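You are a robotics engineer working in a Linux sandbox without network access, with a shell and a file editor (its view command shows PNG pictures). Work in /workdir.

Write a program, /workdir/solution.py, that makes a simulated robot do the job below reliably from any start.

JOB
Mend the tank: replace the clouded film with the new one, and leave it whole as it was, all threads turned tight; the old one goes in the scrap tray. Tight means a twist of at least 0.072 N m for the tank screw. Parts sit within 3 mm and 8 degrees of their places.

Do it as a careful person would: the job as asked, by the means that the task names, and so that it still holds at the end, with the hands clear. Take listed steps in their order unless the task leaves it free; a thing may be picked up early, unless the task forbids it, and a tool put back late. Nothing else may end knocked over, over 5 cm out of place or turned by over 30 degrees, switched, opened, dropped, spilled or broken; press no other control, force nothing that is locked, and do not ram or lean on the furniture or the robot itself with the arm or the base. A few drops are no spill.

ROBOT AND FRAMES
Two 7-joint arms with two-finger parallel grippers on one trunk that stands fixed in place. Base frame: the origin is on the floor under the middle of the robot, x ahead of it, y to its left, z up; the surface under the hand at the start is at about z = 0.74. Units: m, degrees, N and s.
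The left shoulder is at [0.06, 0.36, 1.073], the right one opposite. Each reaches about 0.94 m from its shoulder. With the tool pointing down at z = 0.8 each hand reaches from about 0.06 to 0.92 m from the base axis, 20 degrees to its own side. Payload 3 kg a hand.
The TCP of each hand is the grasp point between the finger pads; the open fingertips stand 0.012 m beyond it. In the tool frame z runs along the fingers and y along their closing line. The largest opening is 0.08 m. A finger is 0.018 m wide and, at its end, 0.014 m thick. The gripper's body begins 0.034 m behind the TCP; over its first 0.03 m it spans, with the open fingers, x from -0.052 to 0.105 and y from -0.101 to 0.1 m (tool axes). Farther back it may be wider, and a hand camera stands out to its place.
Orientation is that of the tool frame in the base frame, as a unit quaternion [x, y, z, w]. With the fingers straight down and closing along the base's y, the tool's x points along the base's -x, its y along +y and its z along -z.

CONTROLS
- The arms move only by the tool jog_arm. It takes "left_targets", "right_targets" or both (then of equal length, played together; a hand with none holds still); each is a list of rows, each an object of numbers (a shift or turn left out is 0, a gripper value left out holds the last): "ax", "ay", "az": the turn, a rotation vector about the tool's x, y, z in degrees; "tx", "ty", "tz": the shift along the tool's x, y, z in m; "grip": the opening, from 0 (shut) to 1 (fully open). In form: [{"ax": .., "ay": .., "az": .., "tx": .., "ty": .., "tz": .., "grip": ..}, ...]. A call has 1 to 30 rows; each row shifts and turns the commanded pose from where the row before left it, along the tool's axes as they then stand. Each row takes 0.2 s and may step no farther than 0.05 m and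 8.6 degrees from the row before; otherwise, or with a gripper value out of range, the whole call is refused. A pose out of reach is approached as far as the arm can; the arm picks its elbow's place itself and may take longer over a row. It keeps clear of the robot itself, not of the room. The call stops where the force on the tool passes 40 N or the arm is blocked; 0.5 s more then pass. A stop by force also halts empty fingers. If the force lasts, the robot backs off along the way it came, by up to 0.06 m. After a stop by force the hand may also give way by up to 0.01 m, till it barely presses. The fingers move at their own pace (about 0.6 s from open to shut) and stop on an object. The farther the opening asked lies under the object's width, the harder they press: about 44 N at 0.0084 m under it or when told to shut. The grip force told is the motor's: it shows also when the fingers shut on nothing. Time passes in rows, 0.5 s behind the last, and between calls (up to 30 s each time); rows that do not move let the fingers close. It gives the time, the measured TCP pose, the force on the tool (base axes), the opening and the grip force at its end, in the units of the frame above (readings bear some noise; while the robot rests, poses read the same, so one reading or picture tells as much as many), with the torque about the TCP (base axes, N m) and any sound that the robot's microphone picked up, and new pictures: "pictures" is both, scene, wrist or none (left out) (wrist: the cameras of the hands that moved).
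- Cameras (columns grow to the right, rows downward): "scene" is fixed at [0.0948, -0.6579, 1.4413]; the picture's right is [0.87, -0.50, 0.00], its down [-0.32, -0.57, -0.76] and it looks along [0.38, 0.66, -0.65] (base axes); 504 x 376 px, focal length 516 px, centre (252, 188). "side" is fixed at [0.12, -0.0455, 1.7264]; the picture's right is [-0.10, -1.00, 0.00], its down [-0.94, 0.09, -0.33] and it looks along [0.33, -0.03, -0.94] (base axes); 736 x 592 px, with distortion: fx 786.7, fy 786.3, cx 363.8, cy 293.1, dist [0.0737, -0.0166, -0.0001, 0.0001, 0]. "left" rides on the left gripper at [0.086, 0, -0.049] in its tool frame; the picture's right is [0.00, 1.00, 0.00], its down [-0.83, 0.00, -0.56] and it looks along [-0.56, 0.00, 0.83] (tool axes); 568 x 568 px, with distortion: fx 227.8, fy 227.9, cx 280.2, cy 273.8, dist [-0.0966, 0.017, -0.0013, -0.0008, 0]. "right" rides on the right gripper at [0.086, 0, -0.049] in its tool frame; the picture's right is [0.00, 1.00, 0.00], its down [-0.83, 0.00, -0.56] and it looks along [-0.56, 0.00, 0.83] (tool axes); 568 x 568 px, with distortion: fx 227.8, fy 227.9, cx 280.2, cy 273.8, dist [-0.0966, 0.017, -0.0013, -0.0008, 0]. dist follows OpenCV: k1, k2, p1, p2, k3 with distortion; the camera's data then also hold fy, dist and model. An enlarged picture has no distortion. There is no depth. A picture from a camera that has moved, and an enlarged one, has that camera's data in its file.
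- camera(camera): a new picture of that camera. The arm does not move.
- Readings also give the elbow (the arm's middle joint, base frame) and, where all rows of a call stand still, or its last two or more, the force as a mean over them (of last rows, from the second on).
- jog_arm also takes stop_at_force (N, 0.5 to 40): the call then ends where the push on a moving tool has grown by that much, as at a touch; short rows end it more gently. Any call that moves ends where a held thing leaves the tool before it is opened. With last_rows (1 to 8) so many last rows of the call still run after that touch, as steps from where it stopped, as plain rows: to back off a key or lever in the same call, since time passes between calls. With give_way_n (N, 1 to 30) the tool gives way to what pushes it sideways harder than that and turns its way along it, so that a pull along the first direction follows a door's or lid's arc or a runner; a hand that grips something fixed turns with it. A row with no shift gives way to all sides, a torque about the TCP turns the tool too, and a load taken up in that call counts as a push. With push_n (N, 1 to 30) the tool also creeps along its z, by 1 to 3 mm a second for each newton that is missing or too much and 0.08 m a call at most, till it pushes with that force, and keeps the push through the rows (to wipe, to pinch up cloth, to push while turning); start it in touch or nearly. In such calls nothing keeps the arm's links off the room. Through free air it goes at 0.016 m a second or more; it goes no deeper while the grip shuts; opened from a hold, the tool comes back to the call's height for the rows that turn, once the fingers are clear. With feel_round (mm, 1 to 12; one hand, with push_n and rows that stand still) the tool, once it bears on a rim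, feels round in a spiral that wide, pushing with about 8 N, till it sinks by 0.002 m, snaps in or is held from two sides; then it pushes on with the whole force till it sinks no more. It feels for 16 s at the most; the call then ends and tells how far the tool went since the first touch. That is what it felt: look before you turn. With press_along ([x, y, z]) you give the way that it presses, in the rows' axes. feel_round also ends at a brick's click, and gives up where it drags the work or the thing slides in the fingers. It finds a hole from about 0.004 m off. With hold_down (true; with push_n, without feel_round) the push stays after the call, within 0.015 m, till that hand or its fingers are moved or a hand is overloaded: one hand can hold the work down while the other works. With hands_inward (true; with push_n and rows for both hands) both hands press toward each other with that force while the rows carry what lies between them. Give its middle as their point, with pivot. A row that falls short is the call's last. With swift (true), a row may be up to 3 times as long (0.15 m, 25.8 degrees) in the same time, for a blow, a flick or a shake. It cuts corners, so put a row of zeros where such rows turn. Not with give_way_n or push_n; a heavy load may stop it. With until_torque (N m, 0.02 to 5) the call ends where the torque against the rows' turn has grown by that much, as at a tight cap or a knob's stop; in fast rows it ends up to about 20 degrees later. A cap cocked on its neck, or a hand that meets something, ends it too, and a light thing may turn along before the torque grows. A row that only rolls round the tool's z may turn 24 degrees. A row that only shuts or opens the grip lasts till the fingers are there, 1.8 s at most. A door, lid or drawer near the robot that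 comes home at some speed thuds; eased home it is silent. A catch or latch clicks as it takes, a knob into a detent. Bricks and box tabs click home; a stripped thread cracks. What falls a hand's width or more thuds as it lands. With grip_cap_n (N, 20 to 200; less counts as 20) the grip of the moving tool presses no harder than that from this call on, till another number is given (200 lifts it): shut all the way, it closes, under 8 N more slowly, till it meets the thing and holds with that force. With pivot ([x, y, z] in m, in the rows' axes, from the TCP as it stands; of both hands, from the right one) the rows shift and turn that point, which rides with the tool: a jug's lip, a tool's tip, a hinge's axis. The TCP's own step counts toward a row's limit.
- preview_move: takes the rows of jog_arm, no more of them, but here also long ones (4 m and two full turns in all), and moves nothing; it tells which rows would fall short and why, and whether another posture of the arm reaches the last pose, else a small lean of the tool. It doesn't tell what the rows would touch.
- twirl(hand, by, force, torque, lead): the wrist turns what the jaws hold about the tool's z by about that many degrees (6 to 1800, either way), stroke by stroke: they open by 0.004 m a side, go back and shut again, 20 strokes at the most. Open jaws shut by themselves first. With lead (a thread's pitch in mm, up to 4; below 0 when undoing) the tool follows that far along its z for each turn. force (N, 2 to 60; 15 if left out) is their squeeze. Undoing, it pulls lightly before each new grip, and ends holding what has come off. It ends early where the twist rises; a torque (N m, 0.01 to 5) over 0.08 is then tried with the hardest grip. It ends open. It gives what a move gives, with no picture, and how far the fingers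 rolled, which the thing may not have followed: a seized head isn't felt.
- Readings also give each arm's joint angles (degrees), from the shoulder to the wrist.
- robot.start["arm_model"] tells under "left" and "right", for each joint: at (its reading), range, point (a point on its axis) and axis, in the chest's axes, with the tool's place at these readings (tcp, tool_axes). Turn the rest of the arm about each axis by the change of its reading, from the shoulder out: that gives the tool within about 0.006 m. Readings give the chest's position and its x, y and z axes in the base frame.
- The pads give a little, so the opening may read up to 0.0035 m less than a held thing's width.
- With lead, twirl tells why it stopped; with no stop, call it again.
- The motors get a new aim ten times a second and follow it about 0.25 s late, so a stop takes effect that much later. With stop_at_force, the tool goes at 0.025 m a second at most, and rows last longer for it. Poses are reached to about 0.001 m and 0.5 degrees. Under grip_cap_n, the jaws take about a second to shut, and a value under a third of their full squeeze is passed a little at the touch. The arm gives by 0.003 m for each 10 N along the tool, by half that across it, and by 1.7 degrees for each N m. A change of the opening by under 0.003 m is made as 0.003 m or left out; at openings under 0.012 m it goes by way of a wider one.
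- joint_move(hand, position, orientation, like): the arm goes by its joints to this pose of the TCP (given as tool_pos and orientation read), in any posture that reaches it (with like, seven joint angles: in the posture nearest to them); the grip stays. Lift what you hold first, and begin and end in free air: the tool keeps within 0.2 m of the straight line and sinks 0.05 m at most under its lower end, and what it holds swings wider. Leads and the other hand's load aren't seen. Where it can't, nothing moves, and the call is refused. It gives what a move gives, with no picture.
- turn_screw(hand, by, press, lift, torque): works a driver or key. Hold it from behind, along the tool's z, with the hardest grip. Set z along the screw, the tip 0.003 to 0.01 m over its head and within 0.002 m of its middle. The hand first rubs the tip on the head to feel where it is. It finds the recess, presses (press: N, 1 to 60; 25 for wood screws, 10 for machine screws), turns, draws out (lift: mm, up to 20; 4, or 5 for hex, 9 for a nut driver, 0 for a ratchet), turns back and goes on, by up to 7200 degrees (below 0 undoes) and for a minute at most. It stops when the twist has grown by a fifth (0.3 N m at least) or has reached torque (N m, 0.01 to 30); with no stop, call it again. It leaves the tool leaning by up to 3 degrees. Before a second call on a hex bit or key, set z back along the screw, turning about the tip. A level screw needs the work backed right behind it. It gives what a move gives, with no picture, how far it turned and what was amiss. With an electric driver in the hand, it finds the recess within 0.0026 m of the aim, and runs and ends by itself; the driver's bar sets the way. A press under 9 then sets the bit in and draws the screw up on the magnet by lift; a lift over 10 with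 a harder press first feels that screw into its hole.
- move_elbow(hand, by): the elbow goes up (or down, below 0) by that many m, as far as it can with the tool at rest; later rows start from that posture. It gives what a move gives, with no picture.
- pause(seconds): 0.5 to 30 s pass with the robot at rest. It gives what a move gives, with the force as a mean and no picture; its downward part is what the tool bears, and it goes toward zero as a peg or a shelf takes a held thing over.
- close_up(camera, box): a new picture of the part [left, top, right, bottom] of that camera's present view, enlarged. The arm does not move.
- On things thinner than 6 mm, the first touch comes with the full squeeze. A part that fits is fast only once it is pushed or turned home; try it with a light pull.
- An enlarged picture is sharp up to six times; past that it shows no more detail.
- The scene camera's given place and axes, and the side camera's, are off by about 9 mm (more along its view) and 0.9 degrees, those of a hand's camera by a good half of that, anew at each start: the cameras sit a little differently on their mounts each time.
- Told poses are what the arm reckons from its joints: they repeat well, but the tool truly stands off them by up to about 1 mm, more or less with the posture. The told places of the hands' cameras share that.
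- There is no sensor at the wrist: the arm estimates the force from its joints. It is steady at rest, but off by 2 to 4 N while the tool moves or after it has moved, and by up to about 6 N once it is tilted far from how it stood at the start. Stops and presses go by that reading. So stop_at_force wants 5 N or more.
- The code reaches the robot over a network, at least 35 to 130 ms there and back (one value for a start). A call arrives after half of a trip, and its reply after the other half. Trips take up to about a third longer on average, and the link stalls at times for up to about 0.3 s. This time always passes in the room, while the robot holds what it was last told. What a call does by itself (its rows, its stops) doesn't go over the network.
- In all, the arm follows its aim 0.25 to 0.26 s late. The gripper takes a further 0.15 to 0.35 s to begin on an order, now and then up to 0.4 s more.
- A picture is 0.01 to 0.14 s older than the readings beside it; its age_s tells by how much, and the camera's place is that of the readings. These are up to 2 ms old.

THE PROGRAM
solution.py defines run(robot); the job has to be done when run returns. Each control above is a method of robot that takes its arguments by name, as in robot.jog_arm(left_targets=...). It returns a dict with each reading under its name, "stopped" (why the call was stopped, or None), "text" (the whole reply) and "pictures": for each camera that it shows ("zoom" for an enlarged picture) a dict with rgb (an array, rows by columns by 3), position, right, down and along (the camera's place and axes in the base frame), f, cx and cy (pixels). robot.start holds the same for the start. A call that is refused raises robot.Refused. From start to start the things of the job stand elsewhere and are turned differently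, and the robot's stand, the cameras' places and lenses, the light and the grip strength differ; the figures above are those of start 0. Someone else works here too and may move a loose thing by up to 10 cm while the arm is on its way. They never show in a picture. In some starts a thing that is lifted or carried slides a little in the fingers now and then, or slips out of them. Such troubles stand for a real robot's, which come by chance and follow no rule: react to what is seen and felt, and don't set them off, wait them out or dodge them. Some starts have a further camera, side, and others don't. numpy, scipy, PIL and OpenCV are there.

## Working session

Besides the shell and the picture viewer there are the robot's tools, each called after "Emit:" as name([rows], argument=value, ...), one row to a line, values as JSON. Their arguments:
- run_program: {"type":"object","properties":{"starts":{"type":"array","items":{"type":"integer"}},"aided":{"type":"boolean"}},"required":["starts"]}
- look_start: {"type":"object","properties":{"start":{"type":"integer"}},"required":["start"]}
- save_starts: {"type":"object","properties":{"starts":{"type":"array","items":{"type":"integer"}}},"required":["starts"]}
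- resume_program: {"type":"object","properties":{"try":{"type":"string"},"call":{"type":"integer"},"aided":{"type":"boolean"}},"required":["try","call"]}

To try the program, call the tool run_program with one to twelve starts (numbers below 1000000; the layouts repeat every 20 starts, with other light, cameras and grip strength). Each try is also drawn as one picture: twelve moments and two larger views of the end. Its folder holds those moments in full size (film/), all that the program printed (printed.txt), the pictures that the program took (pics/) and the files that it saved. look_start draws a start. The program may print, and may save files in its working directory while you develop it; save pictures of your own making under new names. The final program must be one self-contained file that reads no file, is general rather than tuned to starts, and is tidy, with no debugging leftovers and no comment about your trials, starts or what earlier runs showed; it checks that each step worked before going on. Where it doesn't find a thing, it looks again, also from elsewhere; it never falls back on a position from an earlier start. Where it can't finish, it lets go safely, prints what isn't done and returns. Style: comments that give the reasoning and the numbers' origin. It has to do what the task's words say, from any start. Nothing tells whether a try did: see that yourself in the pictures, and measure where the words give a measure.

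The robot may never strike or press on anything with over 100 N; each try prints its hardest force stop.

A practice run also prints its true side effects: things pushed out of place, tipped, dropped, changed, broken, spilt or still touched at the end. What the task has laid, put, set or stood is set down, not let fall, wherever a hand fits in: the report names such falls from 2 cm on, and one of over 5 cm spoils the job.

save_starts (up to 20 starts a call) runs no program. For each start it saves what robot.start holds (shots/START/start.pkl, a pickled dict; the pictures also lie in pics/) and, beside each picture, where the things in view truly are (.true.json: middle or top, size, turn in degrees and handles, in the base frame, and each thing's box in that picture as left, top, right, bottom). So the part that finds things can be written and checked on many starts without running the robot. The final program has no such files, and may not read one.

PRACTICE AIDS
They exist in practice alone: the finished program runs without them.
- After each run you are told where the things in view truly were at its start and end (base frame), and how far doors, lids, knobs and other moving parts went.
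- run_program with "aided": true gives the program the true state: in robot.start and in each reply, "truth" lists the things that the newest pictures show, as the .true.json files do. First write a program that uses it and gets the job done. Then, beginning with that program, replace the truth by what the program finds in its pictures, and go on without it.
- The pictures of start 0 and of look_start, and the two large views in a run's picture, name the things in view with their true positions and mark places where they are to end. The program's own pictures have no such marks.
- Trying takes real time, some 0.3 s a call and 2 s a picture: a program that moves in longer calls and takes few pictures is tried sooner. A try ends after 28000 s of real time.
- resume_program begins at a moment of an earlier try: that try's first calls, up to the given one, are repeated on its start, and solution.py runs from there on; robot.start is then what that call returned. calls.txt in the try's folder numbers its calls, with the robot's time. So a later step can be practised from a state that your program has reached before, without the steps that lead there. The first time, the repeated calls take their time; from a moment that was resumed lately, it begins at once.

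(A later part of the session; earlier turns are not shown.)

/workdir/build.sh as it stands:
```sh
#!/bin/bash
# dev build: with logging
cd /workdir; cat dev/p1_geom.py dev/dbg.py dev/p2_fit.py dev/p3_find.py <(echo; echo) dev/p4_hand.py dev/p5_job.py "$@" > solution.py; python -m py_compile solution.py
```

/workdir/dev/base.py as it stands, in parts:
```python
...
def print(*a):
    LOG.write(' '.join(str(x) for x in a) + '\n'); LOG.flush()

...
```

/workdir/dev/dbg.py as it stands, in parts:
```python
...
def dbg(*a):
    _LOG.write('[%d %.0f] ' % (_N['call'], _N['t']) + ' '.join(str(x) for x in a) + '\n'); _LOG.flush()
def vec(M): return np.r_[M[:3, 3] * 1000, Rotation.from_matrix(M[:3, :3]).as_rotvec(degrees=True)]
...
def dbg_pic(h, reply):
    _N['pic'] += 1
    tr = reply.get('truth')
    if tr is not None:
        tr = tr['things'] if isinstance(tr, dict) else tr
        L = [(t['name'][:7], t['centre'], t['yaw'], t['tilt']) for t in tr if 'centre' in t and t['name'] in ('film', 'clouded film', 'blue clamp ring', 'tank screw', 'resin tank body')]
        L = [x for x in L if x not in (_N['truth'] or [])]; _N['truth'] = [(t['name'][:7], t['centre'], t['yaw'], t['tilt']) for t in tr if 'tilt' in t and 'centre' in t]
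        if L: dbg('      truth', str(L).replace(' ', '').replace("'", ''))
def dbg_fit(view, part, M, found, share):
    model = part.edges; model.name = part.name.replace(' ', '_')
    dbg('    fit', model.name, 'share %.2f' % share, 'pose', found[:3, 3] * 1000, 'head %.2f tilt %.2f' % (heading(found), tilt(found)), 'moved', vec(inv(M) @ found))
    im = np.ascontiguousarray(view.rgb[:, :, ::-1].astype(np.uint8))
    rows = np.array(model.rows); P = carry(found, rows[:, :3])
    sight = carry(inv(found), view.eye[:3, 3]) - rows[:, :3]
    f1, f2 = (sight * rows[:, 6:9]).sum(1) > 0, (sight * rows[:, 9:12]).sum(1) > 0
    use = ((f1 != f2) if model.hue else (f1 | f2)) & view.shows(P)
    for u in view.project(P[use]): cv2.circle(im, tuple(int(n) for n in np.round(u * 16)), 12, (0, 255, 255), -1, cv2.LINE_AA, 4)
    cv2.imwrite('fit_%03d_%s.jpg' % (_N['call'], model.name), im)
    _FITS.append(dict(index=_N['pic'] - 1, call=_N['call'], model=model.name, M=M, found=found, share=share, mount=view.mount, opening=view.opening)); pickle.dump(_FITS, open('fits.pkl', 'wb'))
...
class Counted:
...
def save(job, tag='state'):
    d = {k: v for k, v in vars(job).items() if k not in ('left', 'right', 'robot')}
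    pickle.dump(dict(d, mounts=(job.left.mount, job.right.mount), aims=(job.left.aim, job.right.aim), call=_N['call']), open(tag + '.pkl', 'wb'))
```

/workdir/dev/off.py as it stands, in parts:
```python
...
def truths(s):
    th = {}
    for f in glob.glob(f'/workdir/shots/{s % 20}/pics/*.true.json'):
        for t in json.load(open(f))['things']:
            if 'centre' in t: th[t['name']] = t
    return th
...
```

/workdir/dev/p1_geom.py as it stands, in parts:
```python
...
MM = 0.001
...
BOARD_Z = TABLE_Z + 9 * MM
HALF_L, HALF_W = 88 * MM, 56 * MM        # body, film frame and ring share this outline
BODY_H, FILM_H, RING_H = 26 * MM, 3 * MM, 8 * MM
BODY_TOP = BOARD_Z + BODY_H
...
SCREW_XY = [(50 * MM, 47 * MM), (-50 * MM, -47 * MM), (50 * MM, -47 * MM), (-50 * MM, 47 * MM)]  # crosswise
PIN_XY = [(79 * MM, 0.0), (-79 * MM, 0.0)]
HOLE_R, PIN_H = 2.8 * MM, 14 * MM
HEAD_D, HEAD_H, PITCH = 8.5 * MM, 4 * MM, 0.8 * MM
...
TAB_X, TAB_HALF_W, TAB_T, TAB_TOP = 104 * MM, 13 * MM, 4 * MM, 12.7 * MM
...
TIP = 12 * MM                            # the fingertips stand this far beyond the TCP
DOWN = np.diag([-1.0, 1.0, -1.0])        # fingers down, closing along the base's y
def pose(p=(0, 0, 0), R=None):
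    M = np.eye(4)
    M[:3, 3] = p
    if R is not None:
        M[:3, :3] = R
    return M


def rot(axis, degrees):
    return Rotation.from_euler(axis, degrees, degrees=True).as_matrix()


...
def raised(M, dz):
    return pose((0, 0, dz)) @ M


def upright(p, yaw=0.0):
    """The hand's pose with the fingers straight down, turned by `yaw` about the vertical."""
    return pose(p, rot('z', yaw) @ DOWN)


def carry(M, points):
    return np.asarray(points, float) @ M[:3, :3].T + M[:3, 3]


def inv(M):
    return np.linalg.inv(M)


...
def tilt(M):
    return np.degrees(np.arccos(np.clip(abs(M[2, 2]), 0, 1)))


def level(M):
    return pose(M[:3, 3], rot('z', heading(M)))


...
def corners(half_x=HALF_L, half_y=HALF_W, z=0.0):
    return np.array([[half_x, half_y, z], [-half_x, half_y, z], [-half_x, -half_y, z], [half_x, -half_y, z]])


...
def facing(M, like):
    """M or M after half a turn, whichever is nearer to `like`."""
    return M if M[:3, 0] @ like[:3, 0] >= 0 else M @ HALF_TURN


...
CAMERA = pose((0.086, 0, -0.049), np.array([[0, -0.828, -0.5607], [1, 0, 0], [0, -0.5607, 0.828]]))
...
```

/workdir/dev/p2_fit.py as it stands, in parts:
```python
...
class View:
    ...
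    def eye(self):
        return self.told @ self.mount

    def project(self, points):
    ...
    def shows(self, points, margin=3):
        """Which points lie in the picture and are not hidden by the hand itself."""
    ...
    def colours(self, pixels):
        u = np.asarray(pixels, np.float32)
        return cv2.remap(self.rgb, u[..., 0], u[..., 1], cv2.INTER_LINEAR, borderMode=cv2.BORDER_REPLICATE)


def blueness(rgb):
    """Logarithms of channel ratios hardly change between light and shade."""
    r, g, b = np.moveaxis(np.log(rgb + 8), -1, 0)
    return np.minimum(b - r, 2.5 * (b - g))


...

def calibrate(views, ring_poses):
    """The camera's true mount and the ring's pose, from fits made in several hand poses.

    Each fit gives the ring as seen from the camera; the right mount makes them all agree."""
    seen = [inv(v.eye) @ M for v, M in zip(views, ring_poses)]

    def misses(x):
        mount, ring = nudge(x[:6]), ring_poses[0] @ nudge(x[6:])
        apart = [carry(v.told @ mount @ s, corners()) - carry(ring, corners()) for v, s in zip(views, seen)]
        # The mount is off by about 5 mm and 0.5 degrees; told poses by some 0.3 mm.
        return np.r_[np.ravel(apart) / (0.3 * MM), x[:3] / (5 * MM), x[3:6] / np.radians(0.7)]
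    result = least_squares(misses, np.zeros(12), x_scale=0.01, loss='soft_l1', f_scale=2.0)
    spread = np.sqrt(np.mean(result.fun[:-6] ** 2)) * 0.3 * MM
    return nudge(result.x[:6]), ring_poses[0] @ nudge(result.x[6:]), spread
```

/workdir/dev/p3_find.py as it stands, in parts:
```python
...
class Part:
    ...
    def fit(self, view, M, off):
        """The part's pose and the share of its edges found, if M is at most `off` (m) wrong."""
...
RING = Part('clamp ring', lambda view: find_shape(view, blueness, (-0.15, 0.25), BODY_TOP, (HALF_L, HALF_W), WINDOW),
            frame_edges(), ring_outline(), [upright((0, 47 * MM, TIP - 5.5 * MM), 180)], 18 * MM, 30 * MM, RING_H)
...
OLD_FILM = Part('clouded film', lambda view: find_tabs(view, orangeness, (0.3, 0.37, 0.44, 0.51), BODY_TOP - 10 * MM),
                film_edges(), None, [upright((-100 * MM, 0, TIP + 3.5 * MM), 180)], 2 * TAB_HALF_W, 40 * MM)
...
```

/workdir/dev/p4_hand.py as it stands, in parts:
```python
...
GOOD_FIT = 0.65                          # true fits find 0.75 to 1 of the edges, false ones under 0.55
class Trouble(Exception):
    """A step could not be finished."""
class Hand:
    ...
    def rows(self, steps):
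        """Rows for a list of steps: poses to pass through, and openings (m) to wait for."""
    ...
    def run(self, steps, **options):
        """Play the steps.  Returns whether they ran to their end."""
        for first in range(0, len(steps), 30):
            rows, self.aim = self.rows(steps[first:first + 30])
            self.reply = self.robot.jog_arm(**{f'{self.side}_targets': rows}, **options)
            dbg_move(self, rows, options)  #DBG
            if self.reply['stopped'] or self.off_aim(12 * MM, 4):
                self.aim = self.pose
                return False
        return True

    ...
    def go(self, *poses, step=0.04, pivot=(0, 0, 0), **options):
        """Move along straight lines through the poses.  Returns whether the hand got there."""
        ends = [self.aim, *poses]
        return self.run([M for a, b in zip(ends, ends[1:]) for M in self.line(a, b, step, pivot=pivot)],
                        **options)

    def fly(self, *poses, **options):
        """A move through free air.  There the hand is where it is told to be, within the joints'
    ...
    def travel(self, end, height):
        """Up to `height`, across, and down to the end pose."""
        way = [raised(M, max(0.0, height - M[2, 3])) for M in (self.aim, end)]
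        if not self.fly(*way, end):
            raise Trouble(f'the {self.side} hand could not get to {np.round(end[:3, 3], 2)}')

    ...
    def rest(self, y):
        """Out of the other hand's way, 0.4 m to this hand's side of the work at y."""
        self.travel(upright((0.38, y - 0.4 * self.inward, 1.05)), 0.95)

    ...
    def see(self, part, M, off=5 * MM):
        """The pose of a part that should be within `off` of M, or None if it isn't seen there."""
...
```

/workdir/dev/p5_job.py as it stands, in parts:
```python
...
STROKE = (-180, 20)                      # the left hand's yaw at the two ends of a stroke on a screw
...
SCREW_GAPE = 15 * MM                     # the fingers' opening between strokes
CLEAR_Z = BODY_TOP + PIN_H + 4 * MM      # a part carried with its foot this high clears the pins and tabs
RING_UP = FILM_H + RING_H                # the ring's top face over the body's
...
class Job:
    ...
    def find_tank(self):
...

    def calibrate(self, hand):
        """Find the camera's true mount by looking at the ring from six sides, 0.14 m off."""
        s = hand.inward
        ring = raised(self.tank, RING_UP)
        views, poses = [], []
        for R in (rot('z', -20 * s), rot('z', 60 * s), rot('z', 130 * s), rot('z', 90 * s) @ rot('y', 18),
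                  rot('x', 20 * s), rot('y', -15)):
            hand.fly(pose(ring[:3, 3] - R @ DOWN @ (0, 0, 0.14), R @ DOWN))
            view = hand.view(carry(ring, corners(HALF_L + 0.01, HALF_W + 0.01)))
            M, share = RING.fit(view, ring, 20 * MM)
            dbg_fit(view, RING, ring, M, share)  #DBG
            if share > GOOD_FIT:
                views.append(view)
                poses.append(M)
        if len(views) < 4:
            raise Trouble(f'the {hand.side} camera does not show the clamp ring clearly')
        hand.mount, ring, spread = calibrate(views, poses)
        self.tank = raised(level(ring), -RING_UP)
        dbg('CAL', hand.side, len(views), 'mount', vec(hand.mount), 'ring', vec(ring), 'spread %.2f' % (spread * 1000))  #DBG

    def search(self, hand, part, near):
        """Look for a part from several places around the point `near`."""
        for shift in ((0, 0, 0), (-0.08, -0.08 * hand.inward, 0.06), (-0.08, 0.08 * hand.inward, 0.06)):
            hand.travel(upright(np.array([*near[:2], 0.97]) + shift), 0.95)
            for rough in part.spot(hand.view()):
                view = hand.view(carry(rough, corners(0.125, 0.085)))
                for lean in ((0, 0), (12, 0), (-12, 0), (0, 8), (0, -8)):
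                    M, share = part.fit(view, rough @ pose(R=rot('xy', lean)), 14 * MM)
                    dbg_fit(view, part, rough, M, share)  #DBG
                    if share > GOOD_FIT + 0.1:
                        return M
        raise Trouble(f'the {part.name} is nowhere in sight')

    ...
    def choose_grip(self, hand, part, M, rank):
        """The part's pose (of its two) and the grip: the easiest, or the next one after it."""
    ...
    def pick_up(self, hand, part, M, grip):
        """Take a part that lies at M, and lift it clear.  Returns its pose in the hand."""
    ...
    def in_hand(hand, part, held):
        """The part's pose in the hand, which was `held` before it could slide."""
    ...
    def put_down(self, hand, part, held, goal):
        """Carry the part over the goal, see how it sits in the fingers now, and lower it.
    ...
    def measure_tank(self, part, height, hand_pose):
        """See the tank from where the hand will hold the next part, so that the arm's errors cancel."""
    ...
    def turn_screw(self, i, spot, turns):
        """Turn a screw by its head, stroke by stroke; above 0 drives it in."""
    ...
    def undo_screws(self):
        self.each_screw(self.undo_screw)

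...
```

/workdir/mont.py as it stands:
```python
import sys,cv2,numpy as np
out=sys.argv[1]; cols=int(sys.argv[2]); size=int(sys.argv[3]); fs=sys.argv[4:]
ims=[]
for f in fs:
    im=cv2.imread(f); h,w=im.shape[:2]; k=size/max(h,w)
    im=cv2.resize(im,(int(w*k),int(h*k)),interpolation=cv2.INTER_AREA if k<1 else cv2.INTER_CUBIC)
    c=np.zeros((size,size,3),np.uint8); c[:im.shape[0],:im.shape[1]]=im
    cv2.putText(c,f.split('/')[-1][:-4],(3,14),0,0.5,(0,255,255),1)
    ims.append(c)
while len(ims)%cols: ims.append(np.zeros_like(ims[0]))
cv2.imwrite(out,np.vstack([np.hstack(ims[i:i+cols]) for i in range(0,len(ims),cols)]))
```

Emit:
run_program(starts=[21])

```text
start 21: the program ran to its end; ended at 260 s after 197 calls; force stops 0; side effects: none; picture: runs/022_start21/film.png
truly, at the start (base frame, m): film middle [0.547, 0.228, 0.765], turned -109.0 degrees; blue clamp ring middle [0.63, 0.025, 0.782], turned -90.0 degrees; tank screw middle [0.583, 0.075, 0.78], turned -90.0 degrees; tank screw middle [0.583, -0.025, 0.78], turned -90.0 degrees; tank screw middle [0.677, 0.075, 0.78], turned -90.0 degrees; tank screw middle [0.677, -0.025, 0.78], turned -90.0 degrees; clouded film middle [0.63, 0.025, 0.783], turned -90.0 degrees; scrap tray top [0.6, -0.205, 0.753], turned 90.0 degrees; stubby screwdriver middle [0.435, -0.142, 0.797], turned 95.0 degrees; scrap tray middle [0.6, -0.205, 0.76], turned -90.0 degrees; resin tank parts board middle [0.56, 0.025, 0.759], turned -90.0 degrees; resin tank body middle [0.63, 0.025, 0.769], turned -90.0 degrees; resin tank leaflet middle [0.861, -0.025, 0.873], turned -84.0 degrees
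truly, at the end (base frame, m): film middle [0.547, 0.228, 0.765], turned -109.0 degrees; blue clamp ring middle [0.63, 0.025, 0.782], turned -90.0 degrees; tank screw middle [0.583, 0.075, 0.78], turned -90.0 degrees; tank screw middle [0.583, -0.025, 0.78], turned -90.0 degrees; tank screw middle [0.677, 0.075, 0.78], turned -90.0 degrees; tank screw middle [0.677, -0.025, 0.78], turned -90.0 degrees; clouded film middle [0.63, 0.025, 0.783], turned -90.0 degrees; scrap tray top [0.6, -0.205, 0.753], turned 90.0 degrees; resin tank body middle [0.63, 0.025, 0.769], turned -90.0 degrees; resin tank parts board middle [0.56, 0.025, 0.759], turned -90.0 degrees; stubby screwdriver middle [0.435, -0.142, 0.797], turned 95.0 degrees; resin tank leaflet middle [0.861, -0.025, 0.873], turned -84.0 degrees; scrap tray middle [0.6, -0.205, 0.76], turned -90.0 degrees; folded teal t-shirt middle [0.576, 0.541, 0.769], turned -89.0 degrees; teal work t-shirt middle [0.899, 0.416, 0.781], its own corners (two of the hem, then the upper outer ends) [[0.943, 0.551, 0.742], [0.917, 0.415, 0.741], [0.822, 0.502, 0.743], [0.977, 0.485, 0.741]], the middle of its top edge [0.89, 0.276, 0.749], 13% lying open; folded teal t-shirt middle [0.593, 0.546, 0.749], turned -91.0 degrees
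gain 0 xy [0.46 0.46 0.53 0.48 0.4  0.55] max [0.82 0.73 0.94 0.71 0.6  0.73] yaw [0.14 0.12 0.12 0.12 0.12 0.12] tilt [0.14 0.16 0.15 0.16 0.16 0.15]
gain 0.5 xy [0.5  0.51 0.42 0.41 0.53 0.43] max [0.94 0.92 0.78 0.7  1.08 0.85] yaw [0.22 0.18 0.23 0.22 0.16 0.13] tilt [0.19 0.15 0.25 0.15 0.14 0.14]
gain 0.9 xy [0.53 0.63 0.65 0.63 0.5  0.57] max [0.81 1.1  1.12 0.95 0.82 0.64] yaw [0.18 0.21 0.27 0.19 0.12 0.25] tilt [0.26 0.24 0.28 0.25 0.23 0.27]
```

```bash
cd /workdir && cp -r dev /tmp/dev_backup_2 && python - <<'EOF'
import re
def sub(f, a, b):
    s = open(f).read(); assert s.count(a) == 1, (f, a, s.count(a)); open(f, 'w').write(s.replace(a, b))
sub('dev/p1_geom.py', 'HOLE_R, PIN_H = 2.8 * MM, 14 * MM', 'HOLE_R, PIN_H = 3.1 * MM, 14 * MM     # pins and screws are 5 mm thick, which leaves 0.6 mm of play')
sub('dev/p4_hand.py', '''            rows, self.aim = self.rows(steps[first:first + 30])
            self.reply = self.robot.jog_arm(**{f'{self.side}_targets': rows}, **options)
''', '''            rows, last = self.rows(steps[first:first + 30])
            self.reply = self.robot.jog_arm(**{f'{self.side}_targets': rows}, **options)
            self.aim = last
''')
s = open('dev/p5_job.py').read()
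a, b = s.index('    def calibrate(self, hand):'), s.index('    def search(self')
s = s[:a] + '''    def calibrate(self, hand):
        """Find the camera's true mount by looking at the ring from six sides, 0.14 m off."""
        s = hand.inward
        for _ in range(3):
            ring = raised(self.tank, RING_UP)
            middle = ring[:3, 3]
            hand.mount, views, poses = np.eye(4), [], []
            for R in (rot('z', -20 * s), rot('z', 60 * s), rot('z', 130 * s), rot('z', 90 * s) @ rot('y', 18),
                      rot('x', 20 * s), rot('y', -15)):
                hand.fly(pose(middle - R @ DOWN @ (0, 0, 0.14), R @ DOWN))
                view = hand.view(carry(ring, corners(HALF_L + 0.015, HALF_W + 0.015)) if views else None)
                guesses = [ring] + [facing(M, ring) for M in RING.spot(view)]
                M, share = max((RING.fit(view, guess, 20 * MM) for guess in guesses), key=lambda fit: fit[1])
                dbg_fit(view, RING, ring, M, share)  #DBG
                if share > GOOD_FIT + 0.1:
                    views.append(view)
                    poses.append(M)
                    hand.mount, ring, spread = solve_mount(views, poses)
                    middle = ring[:3, 3]
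            if len(views) >= 4:
                dbg('CAL', hand.side, len(views), 'mount', vec(hand.mount), 'ring', vec(ring), 'spread %.2f' % (spread * 1000))  #DBG
                if spread < 0.6 * MM:                      # sound fits agree within 0.3 mm
                    self.tank = raised(level(ring), -RING_UP)
                    return
            hand.rest(self.tank[1, 3])
            self.find_tank()
        raise Trouble(f'the {hand.side} camera does not show the clamp ring clearly')

''' + s[b:]
open('dev/p5_job.py', 'w').write(s)
sub('dev/p2_fit.py', 'def calibrate(views, ring_poses):', 'def solve_mount(views, ring_poses):')
sub('dev/p2_fit.py', '''        # The mount is off by about 5 mm and 0.5 degrees; told poses by some 0.3 mm.
        return np.r_[np.ravel(apart) / (0.3 * MM), x[:3] / (5 * MM), x[3:6] / np.radians(0.7)]''',
'''        # The mount is off by about 6 mm and 0.5 degrees, told poses by some 0.3 mm, and the
        # ring lies about as high as the table makes it.
        return np.r_[np.ravel(apart) / (0.3 * MM), x[:3] / (6 * MM), x[3:6] / np.radians(0.7),
                     (ring[2, 3] - BODY_TOP - FILM_H - RING_H) / (4 * MM)]''')
sub('dev/p2_fit.py', 'result.fun[:-6]', 'result.fun[:-7]')
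sub('dev/dbg.py', "'moved', vec(inv(M) @ found))", "'moved', vec(inv(M) @ found), dbg_paint(view, found))")
open('dev/dbg.py', 'a').write('''
def dbg_paint(view, M):
    P = carry(M, [(x * MM, y * MM, 0) for x in range(-70, 71, 10) for y in (-47, 47) if abs(x) != 50] + [(x * MM, y * MM, 0) for x in (-79, 79) for y in range(-45, 46, 10) if abs(y) > 10])
    P = P[view.shows(P)]
    if not len(P): return ''
    c = view.colours(view.project(P)[None])[0]
    return 'paint v %.0f pic %.0f blue %.2f' % (np.median(c.max(-1)), np.median(view.rgb.max(-1)), np.median(blueness(c)))
''')
EOF
cat > dev/x7.py <<'EOF'
def things(reply):
    tr = reply['truth']; return tr['things'] if isinstance(tr, dict) else tr
def run(robot):
    robot = Counted(robot); job = Job(robot); L, R = job.left, job.right
    job.find_tank(); job.calibrate(L); job.undo_screws(); save(job, 'undone')
    rnd = np.random.default_rng(int(1e4 * robot.start['left_tool_pos'][0]))
    def state():
        r = robot.camera(camera='left'); dbg_pic(L, r)
        S = [t for t in things(r) if t['name'] == 'tank screw']; out = []
        for xy in SCREW_XY:
            p = carry(job.tank, (*xy, 0)); near = [t for t in S if np.linalg.norm(np.array(t['centre'][:2]) - p[:2]) < 0.012]
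            out.append((round(near[0]['centre'][2] * 1000 - 780), near[0]['tilt']) if near else None)
        return out
    order = list(rnd.permutation(4))
    for k in range(20):
        policy = [(8.5, 2), (4.5, 1), (-0.5, 0.6), (-0.5, 2)][order[k % 4]]
        try:
            spot = job.tank @ pose((-0.02, 0.145, 0)); spot[2, 3] = BOARD_Z + RING_H
            M, grip = job.choose_grip(L, RING, raised(job.tank, RING_UP), 0)
            held = job.pick_up(L, RING, M, grip)
            if tilt(L.pose @ held) > 2: dbg('TRIAL', k, 'held back'); break
            job.put_down(L, RING, held, spot); job.ring = facing(spot, M)
            body = job.tank; film = raised(job.tank, FILM_H)
            G = film @ upright((TAB_X, 0, TIP + 5 * MM), -90)
            L.grip(0.012); L.travel(raised(G, 0.012), 0.83); L.go(G, step=0.004); L.grip(0)
            a = rnd.uniform(0, 2 * np.pi); L.go(pose((0.0005 * np.cos(a), 0.0005 * np.sin(a), 0)) @ G); L.grip(0.012); L.fly(raised(G, 0.025))
            M, grip = job.choose_grip(L, RING, job.ring, 0)
            job.measure_tank(OLD_FILM, FILM_H, raised(grip, RING_H)); goal = raised(job.tank, RING_UP)
            moved = vec(inv(body) @ job.tank)[[0, 1, 5]]
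            held = job.pick_up(L, RING, M, grip)
            height = CLEAR_Z + RING_H - goal[2, 3]
            L.fly(raised(goal, height) @ inv(held), step=0.025); held = job.in_hand(L, RING, held)
            down = goal @ inv(held); L.fly(raised(down, height)); aim = vec(inv(goal) @ L.pose @ held)[[0, 1, 5]]
            landed = L.go(raised(down, policy[0] * MM), step=policy[1] * MM, stop_at_force=8); end = vec(inv(goal) @ L.pose @ held)[[0, 1, 2]]
            before = state()
            L.grip(RING.gape); L.fly(raised(down, 0.03)); M = L.see(RING, goal, 8 * MM); after = state()
            dbg('TRIAL', k, policy, 'film', moved, 'aim', aim, 'end', end, landed, 'sits', None if M is None else vec(inv(goal) @ M)[:5], before, after)
            if M is None or any(s is not None and s[1] > 10 for s in after): break
            job.tank = raised(level(M), -RING_UP)
            for i in range(4):
                if after[i] is not None and after[i][0] < 5:
                    spot = carry(M, (*SCREW_XY[i], 0)); above = upright(spot + (0, 0, TIP + 12 * MM), STROKE[0])
                    L.grip(SCREW_GAPE); L.travel(above, above[2, 3]); job.turn_screw(i, spot, -0.55)
        except Trouble as t:
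            dbg('TRIAL', k, t); break
EOF
./build.sh dev/x7.py
```

```text
(no output)
```

Emit:
run_program(starts=[20,21,24,26,30], aided=true)

```text
start 20: the program ran to its end; ended at 381 s after 147 calls; force stops 0; side effects: none; picture: runs/023_start20/film.png
truly, at the start (base frame, m): film middle [0.438, 0.14, 0.765], turned 82.0 degrees; blue clamp ring middle [0.53, -0.075, 0.782], turned -90.0 degrees; tank screw middle [0.483, -0.025, 0.78], turned -90.0 degrees; tank screw middle [0.483, -0.125, 0.78], turned -90.0 degrees; tank screw middle [0.577, -0.025, 0.78], turned -90.0 degrees; tank screw middle [0.577, -0.125, 0.78], turned -90.0 degrees; clouded film middle [0.53, -0.075, 0.783], turned -90.0 degrees; scrap tray top [0.5, -0.305, 0.753], turned 90.0 degrees; scrap tray middle [0.5, -0.305, 0.76], turned -90.0 degrees; stubby screwdriver middle [0.335, -0.242, 0.797], turned 95.0 degrees; resin tank leaflet middle [0.747, -0.097, 0.873], turned -92.0 degrees; resin tank body middle [0.53, -0.075, 0.769], turned -90.0 degrees; resin tank parts board middle [0.46, -0.075, 0.759], turned -90.0 degrees; teal work t-shirt middle [0.799, 0.315, 0.781], its own corners (two of the hem, then the upper outer ends) [[0.843, 0.451, 0.742], [0.817, 0.315, 0.741], [0.722, 0.401, 0.743], [0.878, 0.385, 0.741]], the middle of its top edge [0.79, 0.176, 0.749], 13% lying open; folded teal t-shirt middle [0.477, 0.441, 0.769], turned -89.0 degrees; folded teal t-shirt middle [0.494, 0.446, 0.749], turned -91.0 degrees
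truly, at the end (base frame, m): film middle [0.439, 0.14, 0.765], turned 82.0 degrees; blue clamp ring middle [0.53, -0.073, 0.782], turned -90.0 degrees; tank screw middle [0.483, -0.024, 0.784], turned -155.0 degrees; tank screw middle [0.483, -0.125, 0.787], turned -150.0 degrees; tank screw middle [0.577, -0.024, 0.784], turned -17.0 degrees; tank screw middle [0.577, -0.124, 0.784], turned -115.0 degrees; clouded film middle [0.53, -0.074, 0.783], turned -90.0 degrees; scrap tray top [0.5, -0.304, 0.753], turned 90.0 degrees; resin tank body middle [0.53, -0.074, 0.769], turned -90.0 degrees; resin tank parts board middle [0.46, -0.074, 0.759], turned -90.0 degrees; stubby screwdriver middle [0.335, -0.241, 0.797], turned 95.0 degrees; scrap tray middle [0.5, -0.304, 0.76], turned -90.0 degrees; resin tank leaflet middle [0.747, -0.097, 0.873], turned -92.0 degrees

start 21: the program ran to its end; ended at 387 s after 147 calls; force stops 0; side effects: none; picture: runs/023_start21/film.png
truly, at the start (base frame, m): film middle [0.547, 0.228, 0.765], turned -109.0 degrees; blue clamp ring middle [0.63, 0.025, 0.782], turned -90.0 degrees; tank screw middle [0.583, 0.075, 0.78], turned -90.0 degrees; tank screw middle [0.583, -0.025, 0.78], turned -90.0 degrees; tank screw middle [0.677, 0.075, 0.78], turned -90.0 degrees; tank screw middle [0.677, -0.025, 0.78], turned -90.0 degrees; clouded film middle [0.63, 0.025, 0.783], turned -90.0 degrees; scrap tray top [0.6, -0.205, 0.753], turned 90.0 degrees; stubby screwdriver middle [0.435, -0.142, 0.797], turned 95.0 degrees; scrap tray middle [0.6, -0.205, 0.76], turned -90.0 degrees; resin tank parts board middle [0.56, 0.025, 0.759], turned -90.0 degrees; resin tank body middle [0.63, 0.025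, 0.769], turned -90.0 degrees; resin tank leaflet middle [0.861, -0.025, 0.873], turned -84.0 degrees
truly, at the end (base frame, m): film middle [0.546, 0.23, 0.764], turned -109.0 degrees; blue clamp ring middle [0.629, 0.028, 0.782], turned -90.0 degrees; tank screw middle [0.582, 0.078, 0.784], turned -161.0 degrees; tank screw middle [0.615, -0.034, 0.78], turned -89.0 degrees; tank screw middle [0.677, 0.077, 0.787], turned -86.0 degrees; tank screw middle [0.676, -0.022, 0.784], turned 15.0 degrees; clouded film middle [0.63, 0.029, 0.783], turned -90.0 degrees; scrap tray top [0.6, -0.203, 0.753], turned 90.0 degrees; resin tank body middle [0.629, 0.028, 0.769], turned -90.0 degrees; resin tank parts board middle [0.559, 0.028, 0.759], turned -90.0 degrees; stubby screwdriver middle [0.434, -0.14, 0.797], turned 95.0 degrees; scrap tray middle [0.6, -0.203, 0.76], turned -90.0 degrees; resin tank leaflet middle [0.861, -0.025, 0.873], turned -84.0 degrees

start 24: the program ran to its end; ended at 406 s after 162 calls; force stops 0; side effects: revat ring is still touched; picture: runs/023_start24/film.png
truly, at the start (base frame, m): film middle [0.479, 0.207, 0.766], turned -123.0 degrees; blue clamp ring middle [0.58, -0.025, 0.782], turned -90.0 degrees; tank screw middle [0.533, 0.025, 0.78], turned -90.0 degrees; tank screw middle [0.533, -0.075, 0.78], turned -90.0 degrees; tank screw middle [0.627, 0.025, 0.78], turned -90.0 degrees; tank screw middle [0.627, -0.075, 0.78], turned -90.0 degrees; clouded film middle [0.58, -0.025, 0.783], turned -90.0 degrees; scrap tray top [0.55, -0.255, 0.753], turned 90.0 degrees; stubby screwdriver middle [0.385, -0.192, 0.797], turned 95.0 degrees; scrap tray middle [0.55, -0.255, 0.76], turned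 -90.0 degrees; resin tank parts board middle [0.51, -0.025, 0.759], turned -90.0 degrees; resin tank body middle [0.58, -0.025, 0.769], turned -90.0 degrees; folded teal t-shirt middle [0.526, 0.491, 0.769], turned -89.0 degrees; folded teal t-shirt middle [0.543, 0.496, 0.749], turned -91.0 degrees; resin tank leaflet middle [0.801, -0.045, 0.873], turned -92.0 degrees; teal work t-shirt middle [0.849, 0.366, 0.781], its own corners (two of the hem, then the upper outer ends) [[0.893, 0.501, 0.742], [0.867, 0.365, 0.741], [0.772, 0.452, 0.743], [0.927, 0.435, 0.741]], the middle of its top edge [0.84, 0.226, 0.749], 13% lying open
truly, at the end (base frame, m): film middle [0.479, 0.209, 0.766], turned -123.0 degrees; blue clamp ring middle [0.579, -0.023, 0.794], turned -90.0 degrees; tank screw middle [0.528, 0.024, 0.801], turned 148.0 degrees; tank screw middle [0.532, -0.073, 0.796], turned -153.0 degrees; tank screw middle [0.626, 0.027, 0.788], turned -111.0 degrees; tank screw middle [0.61, -0.08, 0.786], turned -50.0 degrees; clouded film middle [0.579, -0.023, 0.783], turned -90.0 degrees; scrap tray top [0.55, -0.253, 0.753], turned 90.0 degrees; resin tank body middle [0.58, -0.023, 0.769], turned -90.0 degrees; resin tank parts board middle [0.51, -0.023, 0.759], turned -90.0 degrees; stubby screwdriver middle [0.385, -0.19, 0.797], turned 95.0 degrees; scrap tray middle [0.55, -0.253, 0.76], turned -90.0 degrees; resin tank leaflet middle [0.801, -0.045, 0.873], turned -92.0 degrees

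start 26: the program ran to its end; ended at 449 s after 176 calls; force stops 0; side effects: revat ring is still touched; picture: runs/023_start26/film.png
truly, at the start (base frame, m): film middle [0.542, 0.152, 0.763], turned 78.0 degrees; blue clamp ring middle [0.53, -0.075, 0.782], turned -90.0 degrees; tank screw middle [0.483, -0.025, 0.78], turned -90.0 degrees; tank screw middle [0.483, -0.125, 0.78], turned -90.0 degrees; tank screw middle [0.577, -0.025, 0.78], turned -90.0 degrees; tank screw middle [0.577, -0.125, 0.78], turned -90.0 degrees; clouded film middle [0.53, -0.075, 0.783], turned -90.0 degrees; scrap tray top [0.5, -0.305, 0.753], turned 90.0 degrees; stubby screwdriver middle [0.335, -0.242, 0.797], turned 95.0 degrees; scrap tray middle [0.5, -0.305, 0.76], turned -90.0 degrees; resin tank body middle [0.53, -0.075, 0.769], turned -90.0 degrees; resin tank leaflet middle [0.748, -0.049, 0.873], turned -93.0 degrees; resin tank parts board middle [0.46, -0.075, 0.759], turned -90.0 degrees; teal work t-shirt middle [0.799, 0.316, 0.781], its own corners (two of the hem, then the upper outer ends) [[0.843, 0.451, 0.742], [0.817, 0.315, 0.741], [0.722, 0.401, 0.743], [0.877, 0.385, 0.741]], the middle of its top edge [0.79, 0.176, 0.749], 13% lying open
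truly, at the end (base frame, m): film middle [0.541, 0.151, 0.763], turned 78.0 degrees; blue clamp ring middle [0.529, -0.077, 0.79], turned -90.0 degrees; tank screw middle [0.482, -0.027, 0.793], turned -70.0 degrees; tank screw middle [0.482, -0.127, 0.793], turned 91.0 degrees; tank screw middle [0.576, -0.027, 0.784], turned -31.0 degrees; tank screw middle [0.576, -0.127, 0.784], turned -32.0 degrees; clouded film middle [0.529, -0.077, 0.783], turned -90.0 degrees; scrap tray top [0.499, -0.306, 0.753], turned 90.0 degrees; resin tank body middle [0.529, -0.077, 0.769], turned -90.0 degrees; resin tank parts board middle [0.459, -0.076, 0.759], turned -90.0 degrees; stubby screwdriver middle [0.334, -0.243, 0.797], turned 95.0 degrees; scrap tray middle [0.499, -0.306, 0.76], turned -90.0 degrees; resin tank leaflet middle [0.748, -0.049, 0.873], turned -93.0 degrees

start 30: the program ran to its end; ended at 455 s after 177 calls; force stops 0; side effects: revat ring is still touched; picture: runs/023_start30/film.png
truly, at the start (base frame, m): film middle [0.513, 0.386, 0.766], turned -170.0 degrees; blue clamp ring middle [0.53, 0.125, 0.782], turned -90.0 degrees; tank screw middle [0.483, 0.175, 0.78], turned -90.0 degrees; tank screw middle [0.483, 0.075, 0.78], turned -90.0 degrees; tank screw middle [0.577, 0.175, 0.78], turned -90.0 degrees; tank screw middle [0.577, 0.075, 0.78], turned -90.0 degrees; clouded film middle [0.53, 0.125, 0.783], turned -90.0 degrees; scrap tray top [0.5, -0.105, 0.753], turned 90.0 degrees; resin tank leaflet middle [0.754, 0.112, 0.873], turned -89.0 degrees; scrap tray middle [0.5, -0.105, 0.76], turned -90.0 degrees; resin tank body middle [0.53, 0.125, 0.769], turned -90.0 degrees; stubby screwdriver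 middle [0.335, -0.042, 0.797], turned 95.0 degrees; resin tank parts board middle [0.46, 0.125, 0.759], turned -90.0 degrees; folded teal t-shirt middle [0.477, 0.641, 0.769], turned -89.0 degrees; folded teal t-shirt middle [0.494, 0.646, 0.749], turned -91.0 degrees; teal work t-shirt middle [0.799, 0.515, 0.781], its own corners (two of the hem, then the upper outer ends) [[0.843, 0.651, 0.742], [0.817, 0.515, 0.741], [0.722, 0.601, 0.743], [0.878, 0.585, 0.741]], the middle of its top edge [0.79, 0.376, 0.749], 13% lying open
truly, at the end (base frame, m): film middle [0.512, 0.386, 0.766], turned -170.0 degrees; blue clamp ring middle [0.529, 0.125, 0.79], turned -90.0 degrees; tank screw middle [0.483, 0.174, 0.794], turned -47.0 degrees; tank screw middle [0.482, 0.074, 0.794], turned -53.0 degrees; tank screw middle [0.576, 0.175, 0.784], turned -96.0 degrees; tank screw middle [0.576, 0.075, 0.784], turned -85.0 degrees; clouded film middle [0.529, 0.125, 0.783], turned -90.0 degrees; scrap tray top [0.499, -0.105, 0.753], turned 90.0 degrees; resin tank body middle [0.529, 0.125, 0.769], turned -90.0 degrees; resin tank parts board middle [0.459, 0.125, 0.759], turned -90.0 degrees; stubby screwdriver middle [0.334, -0.042, 0.797], turned 95.0 degrees; scrap tray middle [0.499, -0.105, 0.76], turned -90.0 degrees; resin tank leaflet middle [0.754, 0.112, 0.873], turned -89.0 degrees
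```

```bash
cd /workdir; for s in 20 21 24 26 30; do echo == $s; grep -a -E "TRIAL|CAL" runs/023_start$s/log.txt | sed -E "s/ +/ /g; s/\[ /[/g" | cut -c1-290; done; ./L 023_start26 140 180 300 | grep -av " fit " | cut -c1-300 | tail -22
```

```text
== 20
[23 35] CAL left 6 mount [2.55 4.43 15.42 -0.79 0.02 -0.1 ] ring [530.51 -74.82 785.9 0.01 0.12 89.64] spread 0.27
[147 381] TRIAL 0 (-0.5, 2) film [-0.17 0.77 0.08] aim [0.16 -0.5 0.04] end [0.56 0.2 0.23] True sits [0.93 -0.32 -0.69 -0.26 0.32] [(4, 0), (4, 0), (4, 0), (7, 16)] [(4, 0), (4, 0), (4, 0), (7, 17)]
== 21
[22 33] CAL left 6 mount [-1.52 -2.25 0.3 -0.18 0.01 0.04] ring [629.92 25.29 786.1 -0.03 -0.13 89.68] spread 0.23
[147 386] TRIAL 0 (-0.5, 0.6) film [1.05 0.54 -0.25] aim [0.48 0.72 0.19] end [0.1 0.3 0.13] True sits [-0.56 0.24 0.22 -0.22 0.18] [(4, 0), (4, 0), (7, 18), None] [(4, 0), (4, 0), (7, 17), None]
== 24
[22 32] CAL left 6 mount [2.52 3.37 -2.16 -0.31 -0.11 -0.35] ring [579.46 -24.17 785.58 0.06 -0.06 89.81] spread 0.23
[144 373] TRIAL 0 (-0.5, 2) film [0.28 -0.41 -0.32] aim [-0.13 0.21 -0.05] end [-0.67 -0.04 1.24] True sits [-1.11 0.19 0.3 0.16 0.06] [(8, 1), None, (4, 0), (4, 0)] [(7, 0), None, (4, 0), (4, 0)]
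[162 406] TRIAL 1 held back
== 26
[22 35] CAL left 6 mount [-2.11 3.5 -6.69 0.05 0.61 0.03] ring [530.07 -75.33 786.48 0.05 -0.12 89.71] spread 0.23
[148 392] TRIAL 0 (-0.5, 2) film [-0.64 0.67 -0.05] aim [-0.72 -0.02 -0.12] end [-0.67 -0.11 0.69] True sits [-0.35 -0.03 -0.17 -0.36 0.11] [(4, 0), (4, 0), (4, 0), (4, 0)] [(4, 0), (4, 0), (4, 0), (4, 0)]
[176 449] TRIAL 1 held back
== 30
[22 34] CAL left 6 mount [1.52 2.01 9.81 0. -0.06 0.4 ] ring [530.08 124.4 786.13 0.1 -0.2 89.63] spread 0.17
[151 399] TRIAL 0 (8.5, 2) film [-0.22 1.34 -0.22] aim [0.35 -0.29 0.04] end [0.15 -0.29 8.44] True sits [0.3 0.11 0.27 -0.24 0.02] [(9, 0), (9, 0), (9, 0), (9, 0)] [(4, 0), (4, 0), (4, 0), (4, 0)]
[177 455] TRIAL 1 held back
[155 413] l 16 at [576.7 -127. 799.4] yaw 18 err [0.8 0.75 0. -0.02 0.11 0.42] F [0.4 3.6 -1.] M [-0.1 -0.13 -0.09] open 7.8/36 J7 58.7 
[156 415] l 7 at [576.3 -127.5 813.3] yaw -81 err [0.4 0.25 -0.1 -0.16 -0.01 -0.59] F [-0.7 0.5 0.5] M [-0.06 -0.11 -0.06] open 14.8/0 J7 -29.6 
[157 416] l 1 at [576. -127.8 813.3] yaw -80 err [0.1 -0.05 -0.1 -0.16 -0.01 -0.18] F [-0.4 0.7 0.6] M [-0.02 -0.04 -0.07] open 14.8/0 J7 -29.3 
[158 419] l 15 at [576.9 -27.7 810.6] yaw -180 err [0.33 0.05 -0.06 0. -0.11 -0.] F [-0.6 -1. -1.3] M [0.15 -0.04 0.] open 14.8/0 J7 -124.0 
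[159 424] l 16 at [576.4 -27.1 799.5] yaw 18 err [-0.17 0.65 0.1 0.23 0.04 0.3] F [-1. 2. 0.3] M [-0.1 0.1 -0.1] open 7.8/36 J7 50.8 
[160 426] l 7 at [576.8 -27.2 813.2] yaw -80 err [0.23 0.55 -0.2 -0.03 0.32 -0.34] F [1.8 0.4 1.4] M [-0.05 0.21 -0.03] open 14.8/0 J7 -36.7 
[161 427] l 1 at [576.4 -27.7 813.7] yaw -80 err [-0.17 0.05 0.3 0.07 0.09 -0.02] F [1.5 1.1 0.5] M [-0.13 0.13 -0.07] open 14.8/0 J7 -36.2 
[162 431] l 15 at [482. -127.1 810.9] yaw -180 err [0.1 0.02 0.64 0.11 0. -0.11] F [-1.2 2. -0.1] M [-0.25 -0.04 -0.01] open 14.8/0 J7 -111.6 
[163 435] l 16 at [481.7 -127.4 799.4] yaw 18 err [-0.2 -0.28 0.2 0.1 0.13 0.19] F [0.5 0.8 0.2] M [0.02 0.11 -0.09] open 7.8/36 J7 62.5 
[164 438] l 7 at [481.3 -126.9 813.7] yaw -81 err [-0.6 0.22 0.5 0.09 -0.07 -0.51] F [1.4 0. 0.1] M [0. 0.21 -0.03] open 14.8/0 J7 -23.5 
[164 438] GRIPS [(-90, np.float64(0.02)), (90, np.float64(2.84))]
[165 439] l 1 at [481.5 -126.9 813.8] yaw -80 err [-0.4 0.22 0.6 -0.09 0.07 0.14] F [0.2 0.6 -0.4] M [-0.07 0.04 -0.03] open 30.0/0 J7 -23.3 
[166 440] l 4 at [482. -77. 819.3] yaw -90 err [-0.24 0.12 1.34 0. 0.16 0.23] F [-1.2 -0.3 0.6] M [0.06 -0.1 -0.16] open 30.0/0 J7 -35.5 
[168 442] truth [(tanksc,[0.483,-0.027,0.784],-70.0,0),(tanksc,[0.483,-0.127,0.784],91.0,0),(tanksc,[0.577,-0.027,0.784],-31.0,0),(tanksc,[0.577,-0.127,0.784],-32.0,0),(resint,[0.53,-0.077,0.769],-90.0,0)]
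[169 442] l 1 at [481.5 -77.9 807.1] yaw -90 err [-0.54 -0.17 -0.24 0. 0.16 0.23] F [0.9 -0.7 0.2] M [0.11 0.09 -0.14] open 30.0/0 J7 -35.1 
[170 444] l 4 {stop_at_force: 8} at [481.8 -77.2 793.7] yaw -90 err [-0.24 0.53 0.36 0. 0.16 0.23] F [-0.5 0.9 -0.8] M [-0.12 0.01 0.05] open 30.0/0 J7 -35.7 
[171 445] l 1 at [481.9 -77.2 793.8] yaw -90 err [-0.14 0.53 0.46 0. 0.16 0.23] F [0.3 0.8 -0.3] M [0.03 0.1 0.04] open 17.4/36 J7 -35.7 
[172 447] l 4 at [482. -77.2 805.] yaw -90 err [-0.04 0.53 -2.96 0.08 0.4 0.39] F [3.1 -0.4 -9.1] M [-0.04 0.07 0.09] open 17.4/36 J7 -35.8 
[174 448] truth [(film,[0.541,0.151,0.763],78.0,5),(bluecl,[0.528,-0.077,0.79],-90.0,6),(tanksc,[0.482,-0.027,0.793],-70.0,6),(tanksc,[0.482,-0.127,0.793],91.0,6),(tanksc,[0.576,-0.027,0.784],-31.0,0),(tanksc,[0.576,-0.127,0.784],-32.0,0),(resint,[0.529,-0.077,0.769],-90.0,0)]
[176 449] truth [(bluecl,[0.529,-0.077,0.79],-90.0,6)]
[176 449] HELD clamp ring [-0.38 0.18 -6.35 5.56 -0.08 -0.08]
[176 449] TRIAL 1 held back
```

```bash
cd /workdir && cat > dev/x10.py <<'EOF'
def run(robot):
    robot = Counted(robot); job = Job(robot); L, R = job.left, job.right
    job.find_tank(); job.calibrate(L); save(job, 'cal')
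    c = job.tank[:3, 3] * (1, 1, 0) + (-0.195, 0.22, 0.765)
    for yaw, dz in ((-90, 0.06), (0, 0.06), (-180, 0.06), (0, 0.035)):
        L.travel(upright(c + (0, 0, dz), yaw), 0.85); L.view(); L.view(carry(pose(c), corners(0.025, 0.065)))
    Rm = rot('z', 0) @ DOWN @ rot('y', 30)
    L.travel(pose(c + (0, 0, 0.14) - Rm @ CAMERA[:3, 3], Rm), 0.85); L.view(carry(pose(c), corners(0.02, 0.06))); L.view(carry(pose(c), corners(0.01, 0.02)))
EOF
./build.sh dev/x10.py; python mont.py v/a.png 4 390 $(for s in 1 2 3 5 6 9 11 14; do ls shots/$s/pics/000_left.png; done); python - <<'EOF'
exec(open('/workdir/dev/off.py').read())
for s in range(20):
    t = truths(s); b = np.array(t['resin tank body']['centre'] if 'resin tank body' in t else t['blue clamp ring']['centre']); f = t.get('film'); bo = t.get('resin tank parts board')
    print(s, b[:2], 'yaw', t['blue clamp ring']['yaw'], 'film', None if f is None else (np.round((np.array(f['centre']) - b)[:2] * 1000), f['yaw'], f['tilt']), 'board', None if bo is None else (np.round((np.array(bo['centre']) - b)[:2] * 1000), bo['yaw'], bo['size']))
EOF
```

```text
0 [ 0.53 -0.07] yaw -90.0 film (array([-92., 215.]), 82.0, 7) board (array([-70.,   0.]), -90.0, [0.66, 0.33, 0.039])
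1 [0.63 0.03] yaw -90.0 film (array([-83., 203.]), -109.0, 5) board (array([-70.,   0.]), -90.0, [0.66, 0.33, 0.039])
2 [0.53 0.12] yaw -90.0 film (array([-109.,  227.]), 176.0, 1) board (array([-70.,   0.]), -90.0, [0.66, 0.33, 0.039])
3 [ 0.53 -0.07] yaw -90.0 film (array([-33., 189.]), -177.0, 0) board (array([-70.,   0.]), -90.0, [0.66, 0.33, 0.039])
4 [ 0.58 -0.03] yaw -90.0 film (array([-101.,  232.]), -123.0, 1) board (array([-70.,   0.]), -90.0, [0.66, 0.33, 0.039])
5 [0.53 0.03] yaw -90.0 film (array([-17., 229.]), -148.0, 0) board (array([-70.,   0.]), -90.0, [0.66, 0.33, 0.039])
6 [ 0.53 -0.07] yaw -90.0 film (array([ 12., 227.]), 78.0, 5) board (array([-70.,   0.]), -90.0, [0.66, 0.33, 0.039])
7 [0.53 0.12] yaw -90.0 film (array([-74., 199.]), -179.0, 4) board (array([-70.,   0.]), -90.0, [0.66, 0.33, 0.039])
8 [0.63 0.03] yaw -90.0 film (array([-80., 284.]), -1.0, 4) board (array([-70.,   0.]), -90.0, [0.66, 0.33, 0.039])
9 [0.63 0.12] yaw -90.0 film (array([-123.,  194.]), 76.0, 1) board (array([-70.,   0.]), -90.0, [0.66, 0.33, 0.039])
10 [0.53 0.12] yaw -90.0 film (array([-17., 261.]), -170.0, 0) board (array([-70.,   0.]), -90.0, [0.66, 0.33, 0.039])
11 [0.53 0.07] yaw -90.0 film (array([-88., 231.]), 56.0, 5) board (array([-70.,   0.]), -90.0, [0.66, 0.33, 0.039])
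12 [0.58 0.12] yaw -90.0 film (array([-29., 248.]), -15.0, 0) board (array([-70.,   0.]), -90.0, [0.66, 0.33, 0.039])
13 [0.58 0.12] yaw -90.0 film (array([-54., 233.]), -167.0, 0) board (array([-70.,   0.]), -90.0, [0.66, 0.33, 0.039])
14 [0.63 0.03] yaw -90.0 film (array([-102.,  200.]), 14.0, 1) board (array([-70.,   0.]), -90.0, [0.66, 0.33, 0.039])
15 [ 0.53 -0.03] yaw -90.0 film (array([-10., 195.]), -92.0, 5) board (array([-70.,   0.]), -90.0, [0.66, 0.33, 0.039])
16 [ 0.58 -0.07] yaw -90.0 film (array([-89., 209.]), -44.0, 5) board (array([-70.,   0.]), -90.0, [0.66, 0.33, 0.039])
17 [ 0.53 -0.03] yaw -90.0 film (array([-51., 223.]), -93.0, 5) board (array([-70.,   0.]), -90.0, [0.66, 0.33, 0.039])
18 [0.53 0.03] yaw -90.0 film (array([ 19., 199.]), 107.0, 5) board (array([-70.,   0.]), -90.0, [0.66, 0.33, 0.039])
19 [0.53 0.03] yaw -90.0 film (array([-79., 177.]), 173.0, 4) board (array([-70.,   0.]), -90.0, [0.66, 0.33, 0.039])
```

Emit:
run_program(starts=[21], aided=true)

```text
start 21: the program ran to its end; ended at 66 s after 47 calls; force stops 0; side effects: none; picture: runs/024_start21/film.png
truly, at the start (base frame, m): film middle [0.547, 0.228, 0.765], turned -109.0 degrees; blue clamp ring middle [0.63, 0.025, 0.782], turned -90.0 degrees; tank screw middle [0.583, 0.075, 0.78], turned -90.0 degrees; tank screw middle [0.583, -0.025, 0.78], turned -90.0 degrees; tank screw middle [0.677, 0.075, 0.78], turned -90.0 degrees; tank screw middle [0.677, -0.025, 0.78], turned -90.0 degrees; clouded film middle [0.63, 0.025, 0.783], turned -90.0 degrees; scrap tray top [0.6, -0.205, 0.753], turned 90.0 degrees; stubby screwdriver middle [0.435, -0.142, 0.797], turned 95.0 degrees; scrap tray middle [0.6, -0.205, 0.76], turned -90.0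 degrees; resin tank parts board middle [0.56, 0.025, 0.759], turned -90.0 degrees; resin tank body middle [0.63, 0.025, 0.769], turned -90.0 degrees; resin tank leaflet middle [0.861, -0.025, 0.873], turned -84.0 degrees
truly, at the end (base frame, m): film middle [0.547, 0.228, 0.765], turned -109.0 degrees; blue clamp ring middle [0.63, 0.025, 0.782], turned -90.0 degrees; tank screw middle [0.583, 0.075, 0.78], turned -90.0 degrees; tank screw middle [0.583, -0.025, 0.78], turned -90.0 degrees; tank screw middle [0.677, 0.075, 0.78], turned -90.0 degrees; tank screw middle [0.677, -0.025, 0.78], turned -90.0 degrees; clouded film middle [0.63, 0.025, 0.783], turned -90.0 degrees; scrap tray top [0.6, -0.205, 0.753], turned 90.0 degrees; resin tank parts board middle [0.56, 0.025, 0.759], turned -90.0 degrees; resin tank body middle [0.63, 0.025, 0.769], turned -90.0 degrees; folded teal t-shirt middle [0.576, 0.541, 0.769], turned -89.0 degrees; folded teal t-shirt middle [0.593, 0.546, 0.749], turned -91.0 degrees; stubby screwdriver middle [0.435, -0.142, 0.797], turned 95.0 degrees; scrap tray middle [0.6, -0.205, 0.76], turned -90.0 degrees; teal work t-shirt middle [0.899, 0.416, 0.781], its own corners (two of the hem, then the upper outer ends) [[0.943, 0.551, 0.742], [0.917, 0.415, 0.741], [0.822, 0.502, 0.743], [0.977, 0.485, 0.741]], the middle of its top edge [0.89, 0.276, 0.749], 13% lying open
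```

```bash
cd /workdir && ls runs/024_start21/pics/ | grep png | tail -11; python mont.py v/b.png 3 520 $(ls runs/024_start21/pics/*zoom.png | tail -6); grep -a CAL runs/024_start21/log.txt
```

```text
026_zoom.png
030_left.png
032_zoom.png
036_left.png
038_zoom.png
042_left.png
044_zoom.png
048_left.png
050_zoom.png
054_zoom.png
056_zoom.png
[22 33] CAL left 6 mount [-1.46 -2.44  0.97 -0.18  0.02 -0.06] ring [630.03  25.39 785.41  -0.02  -0.1   89.78] spread 0.22
```

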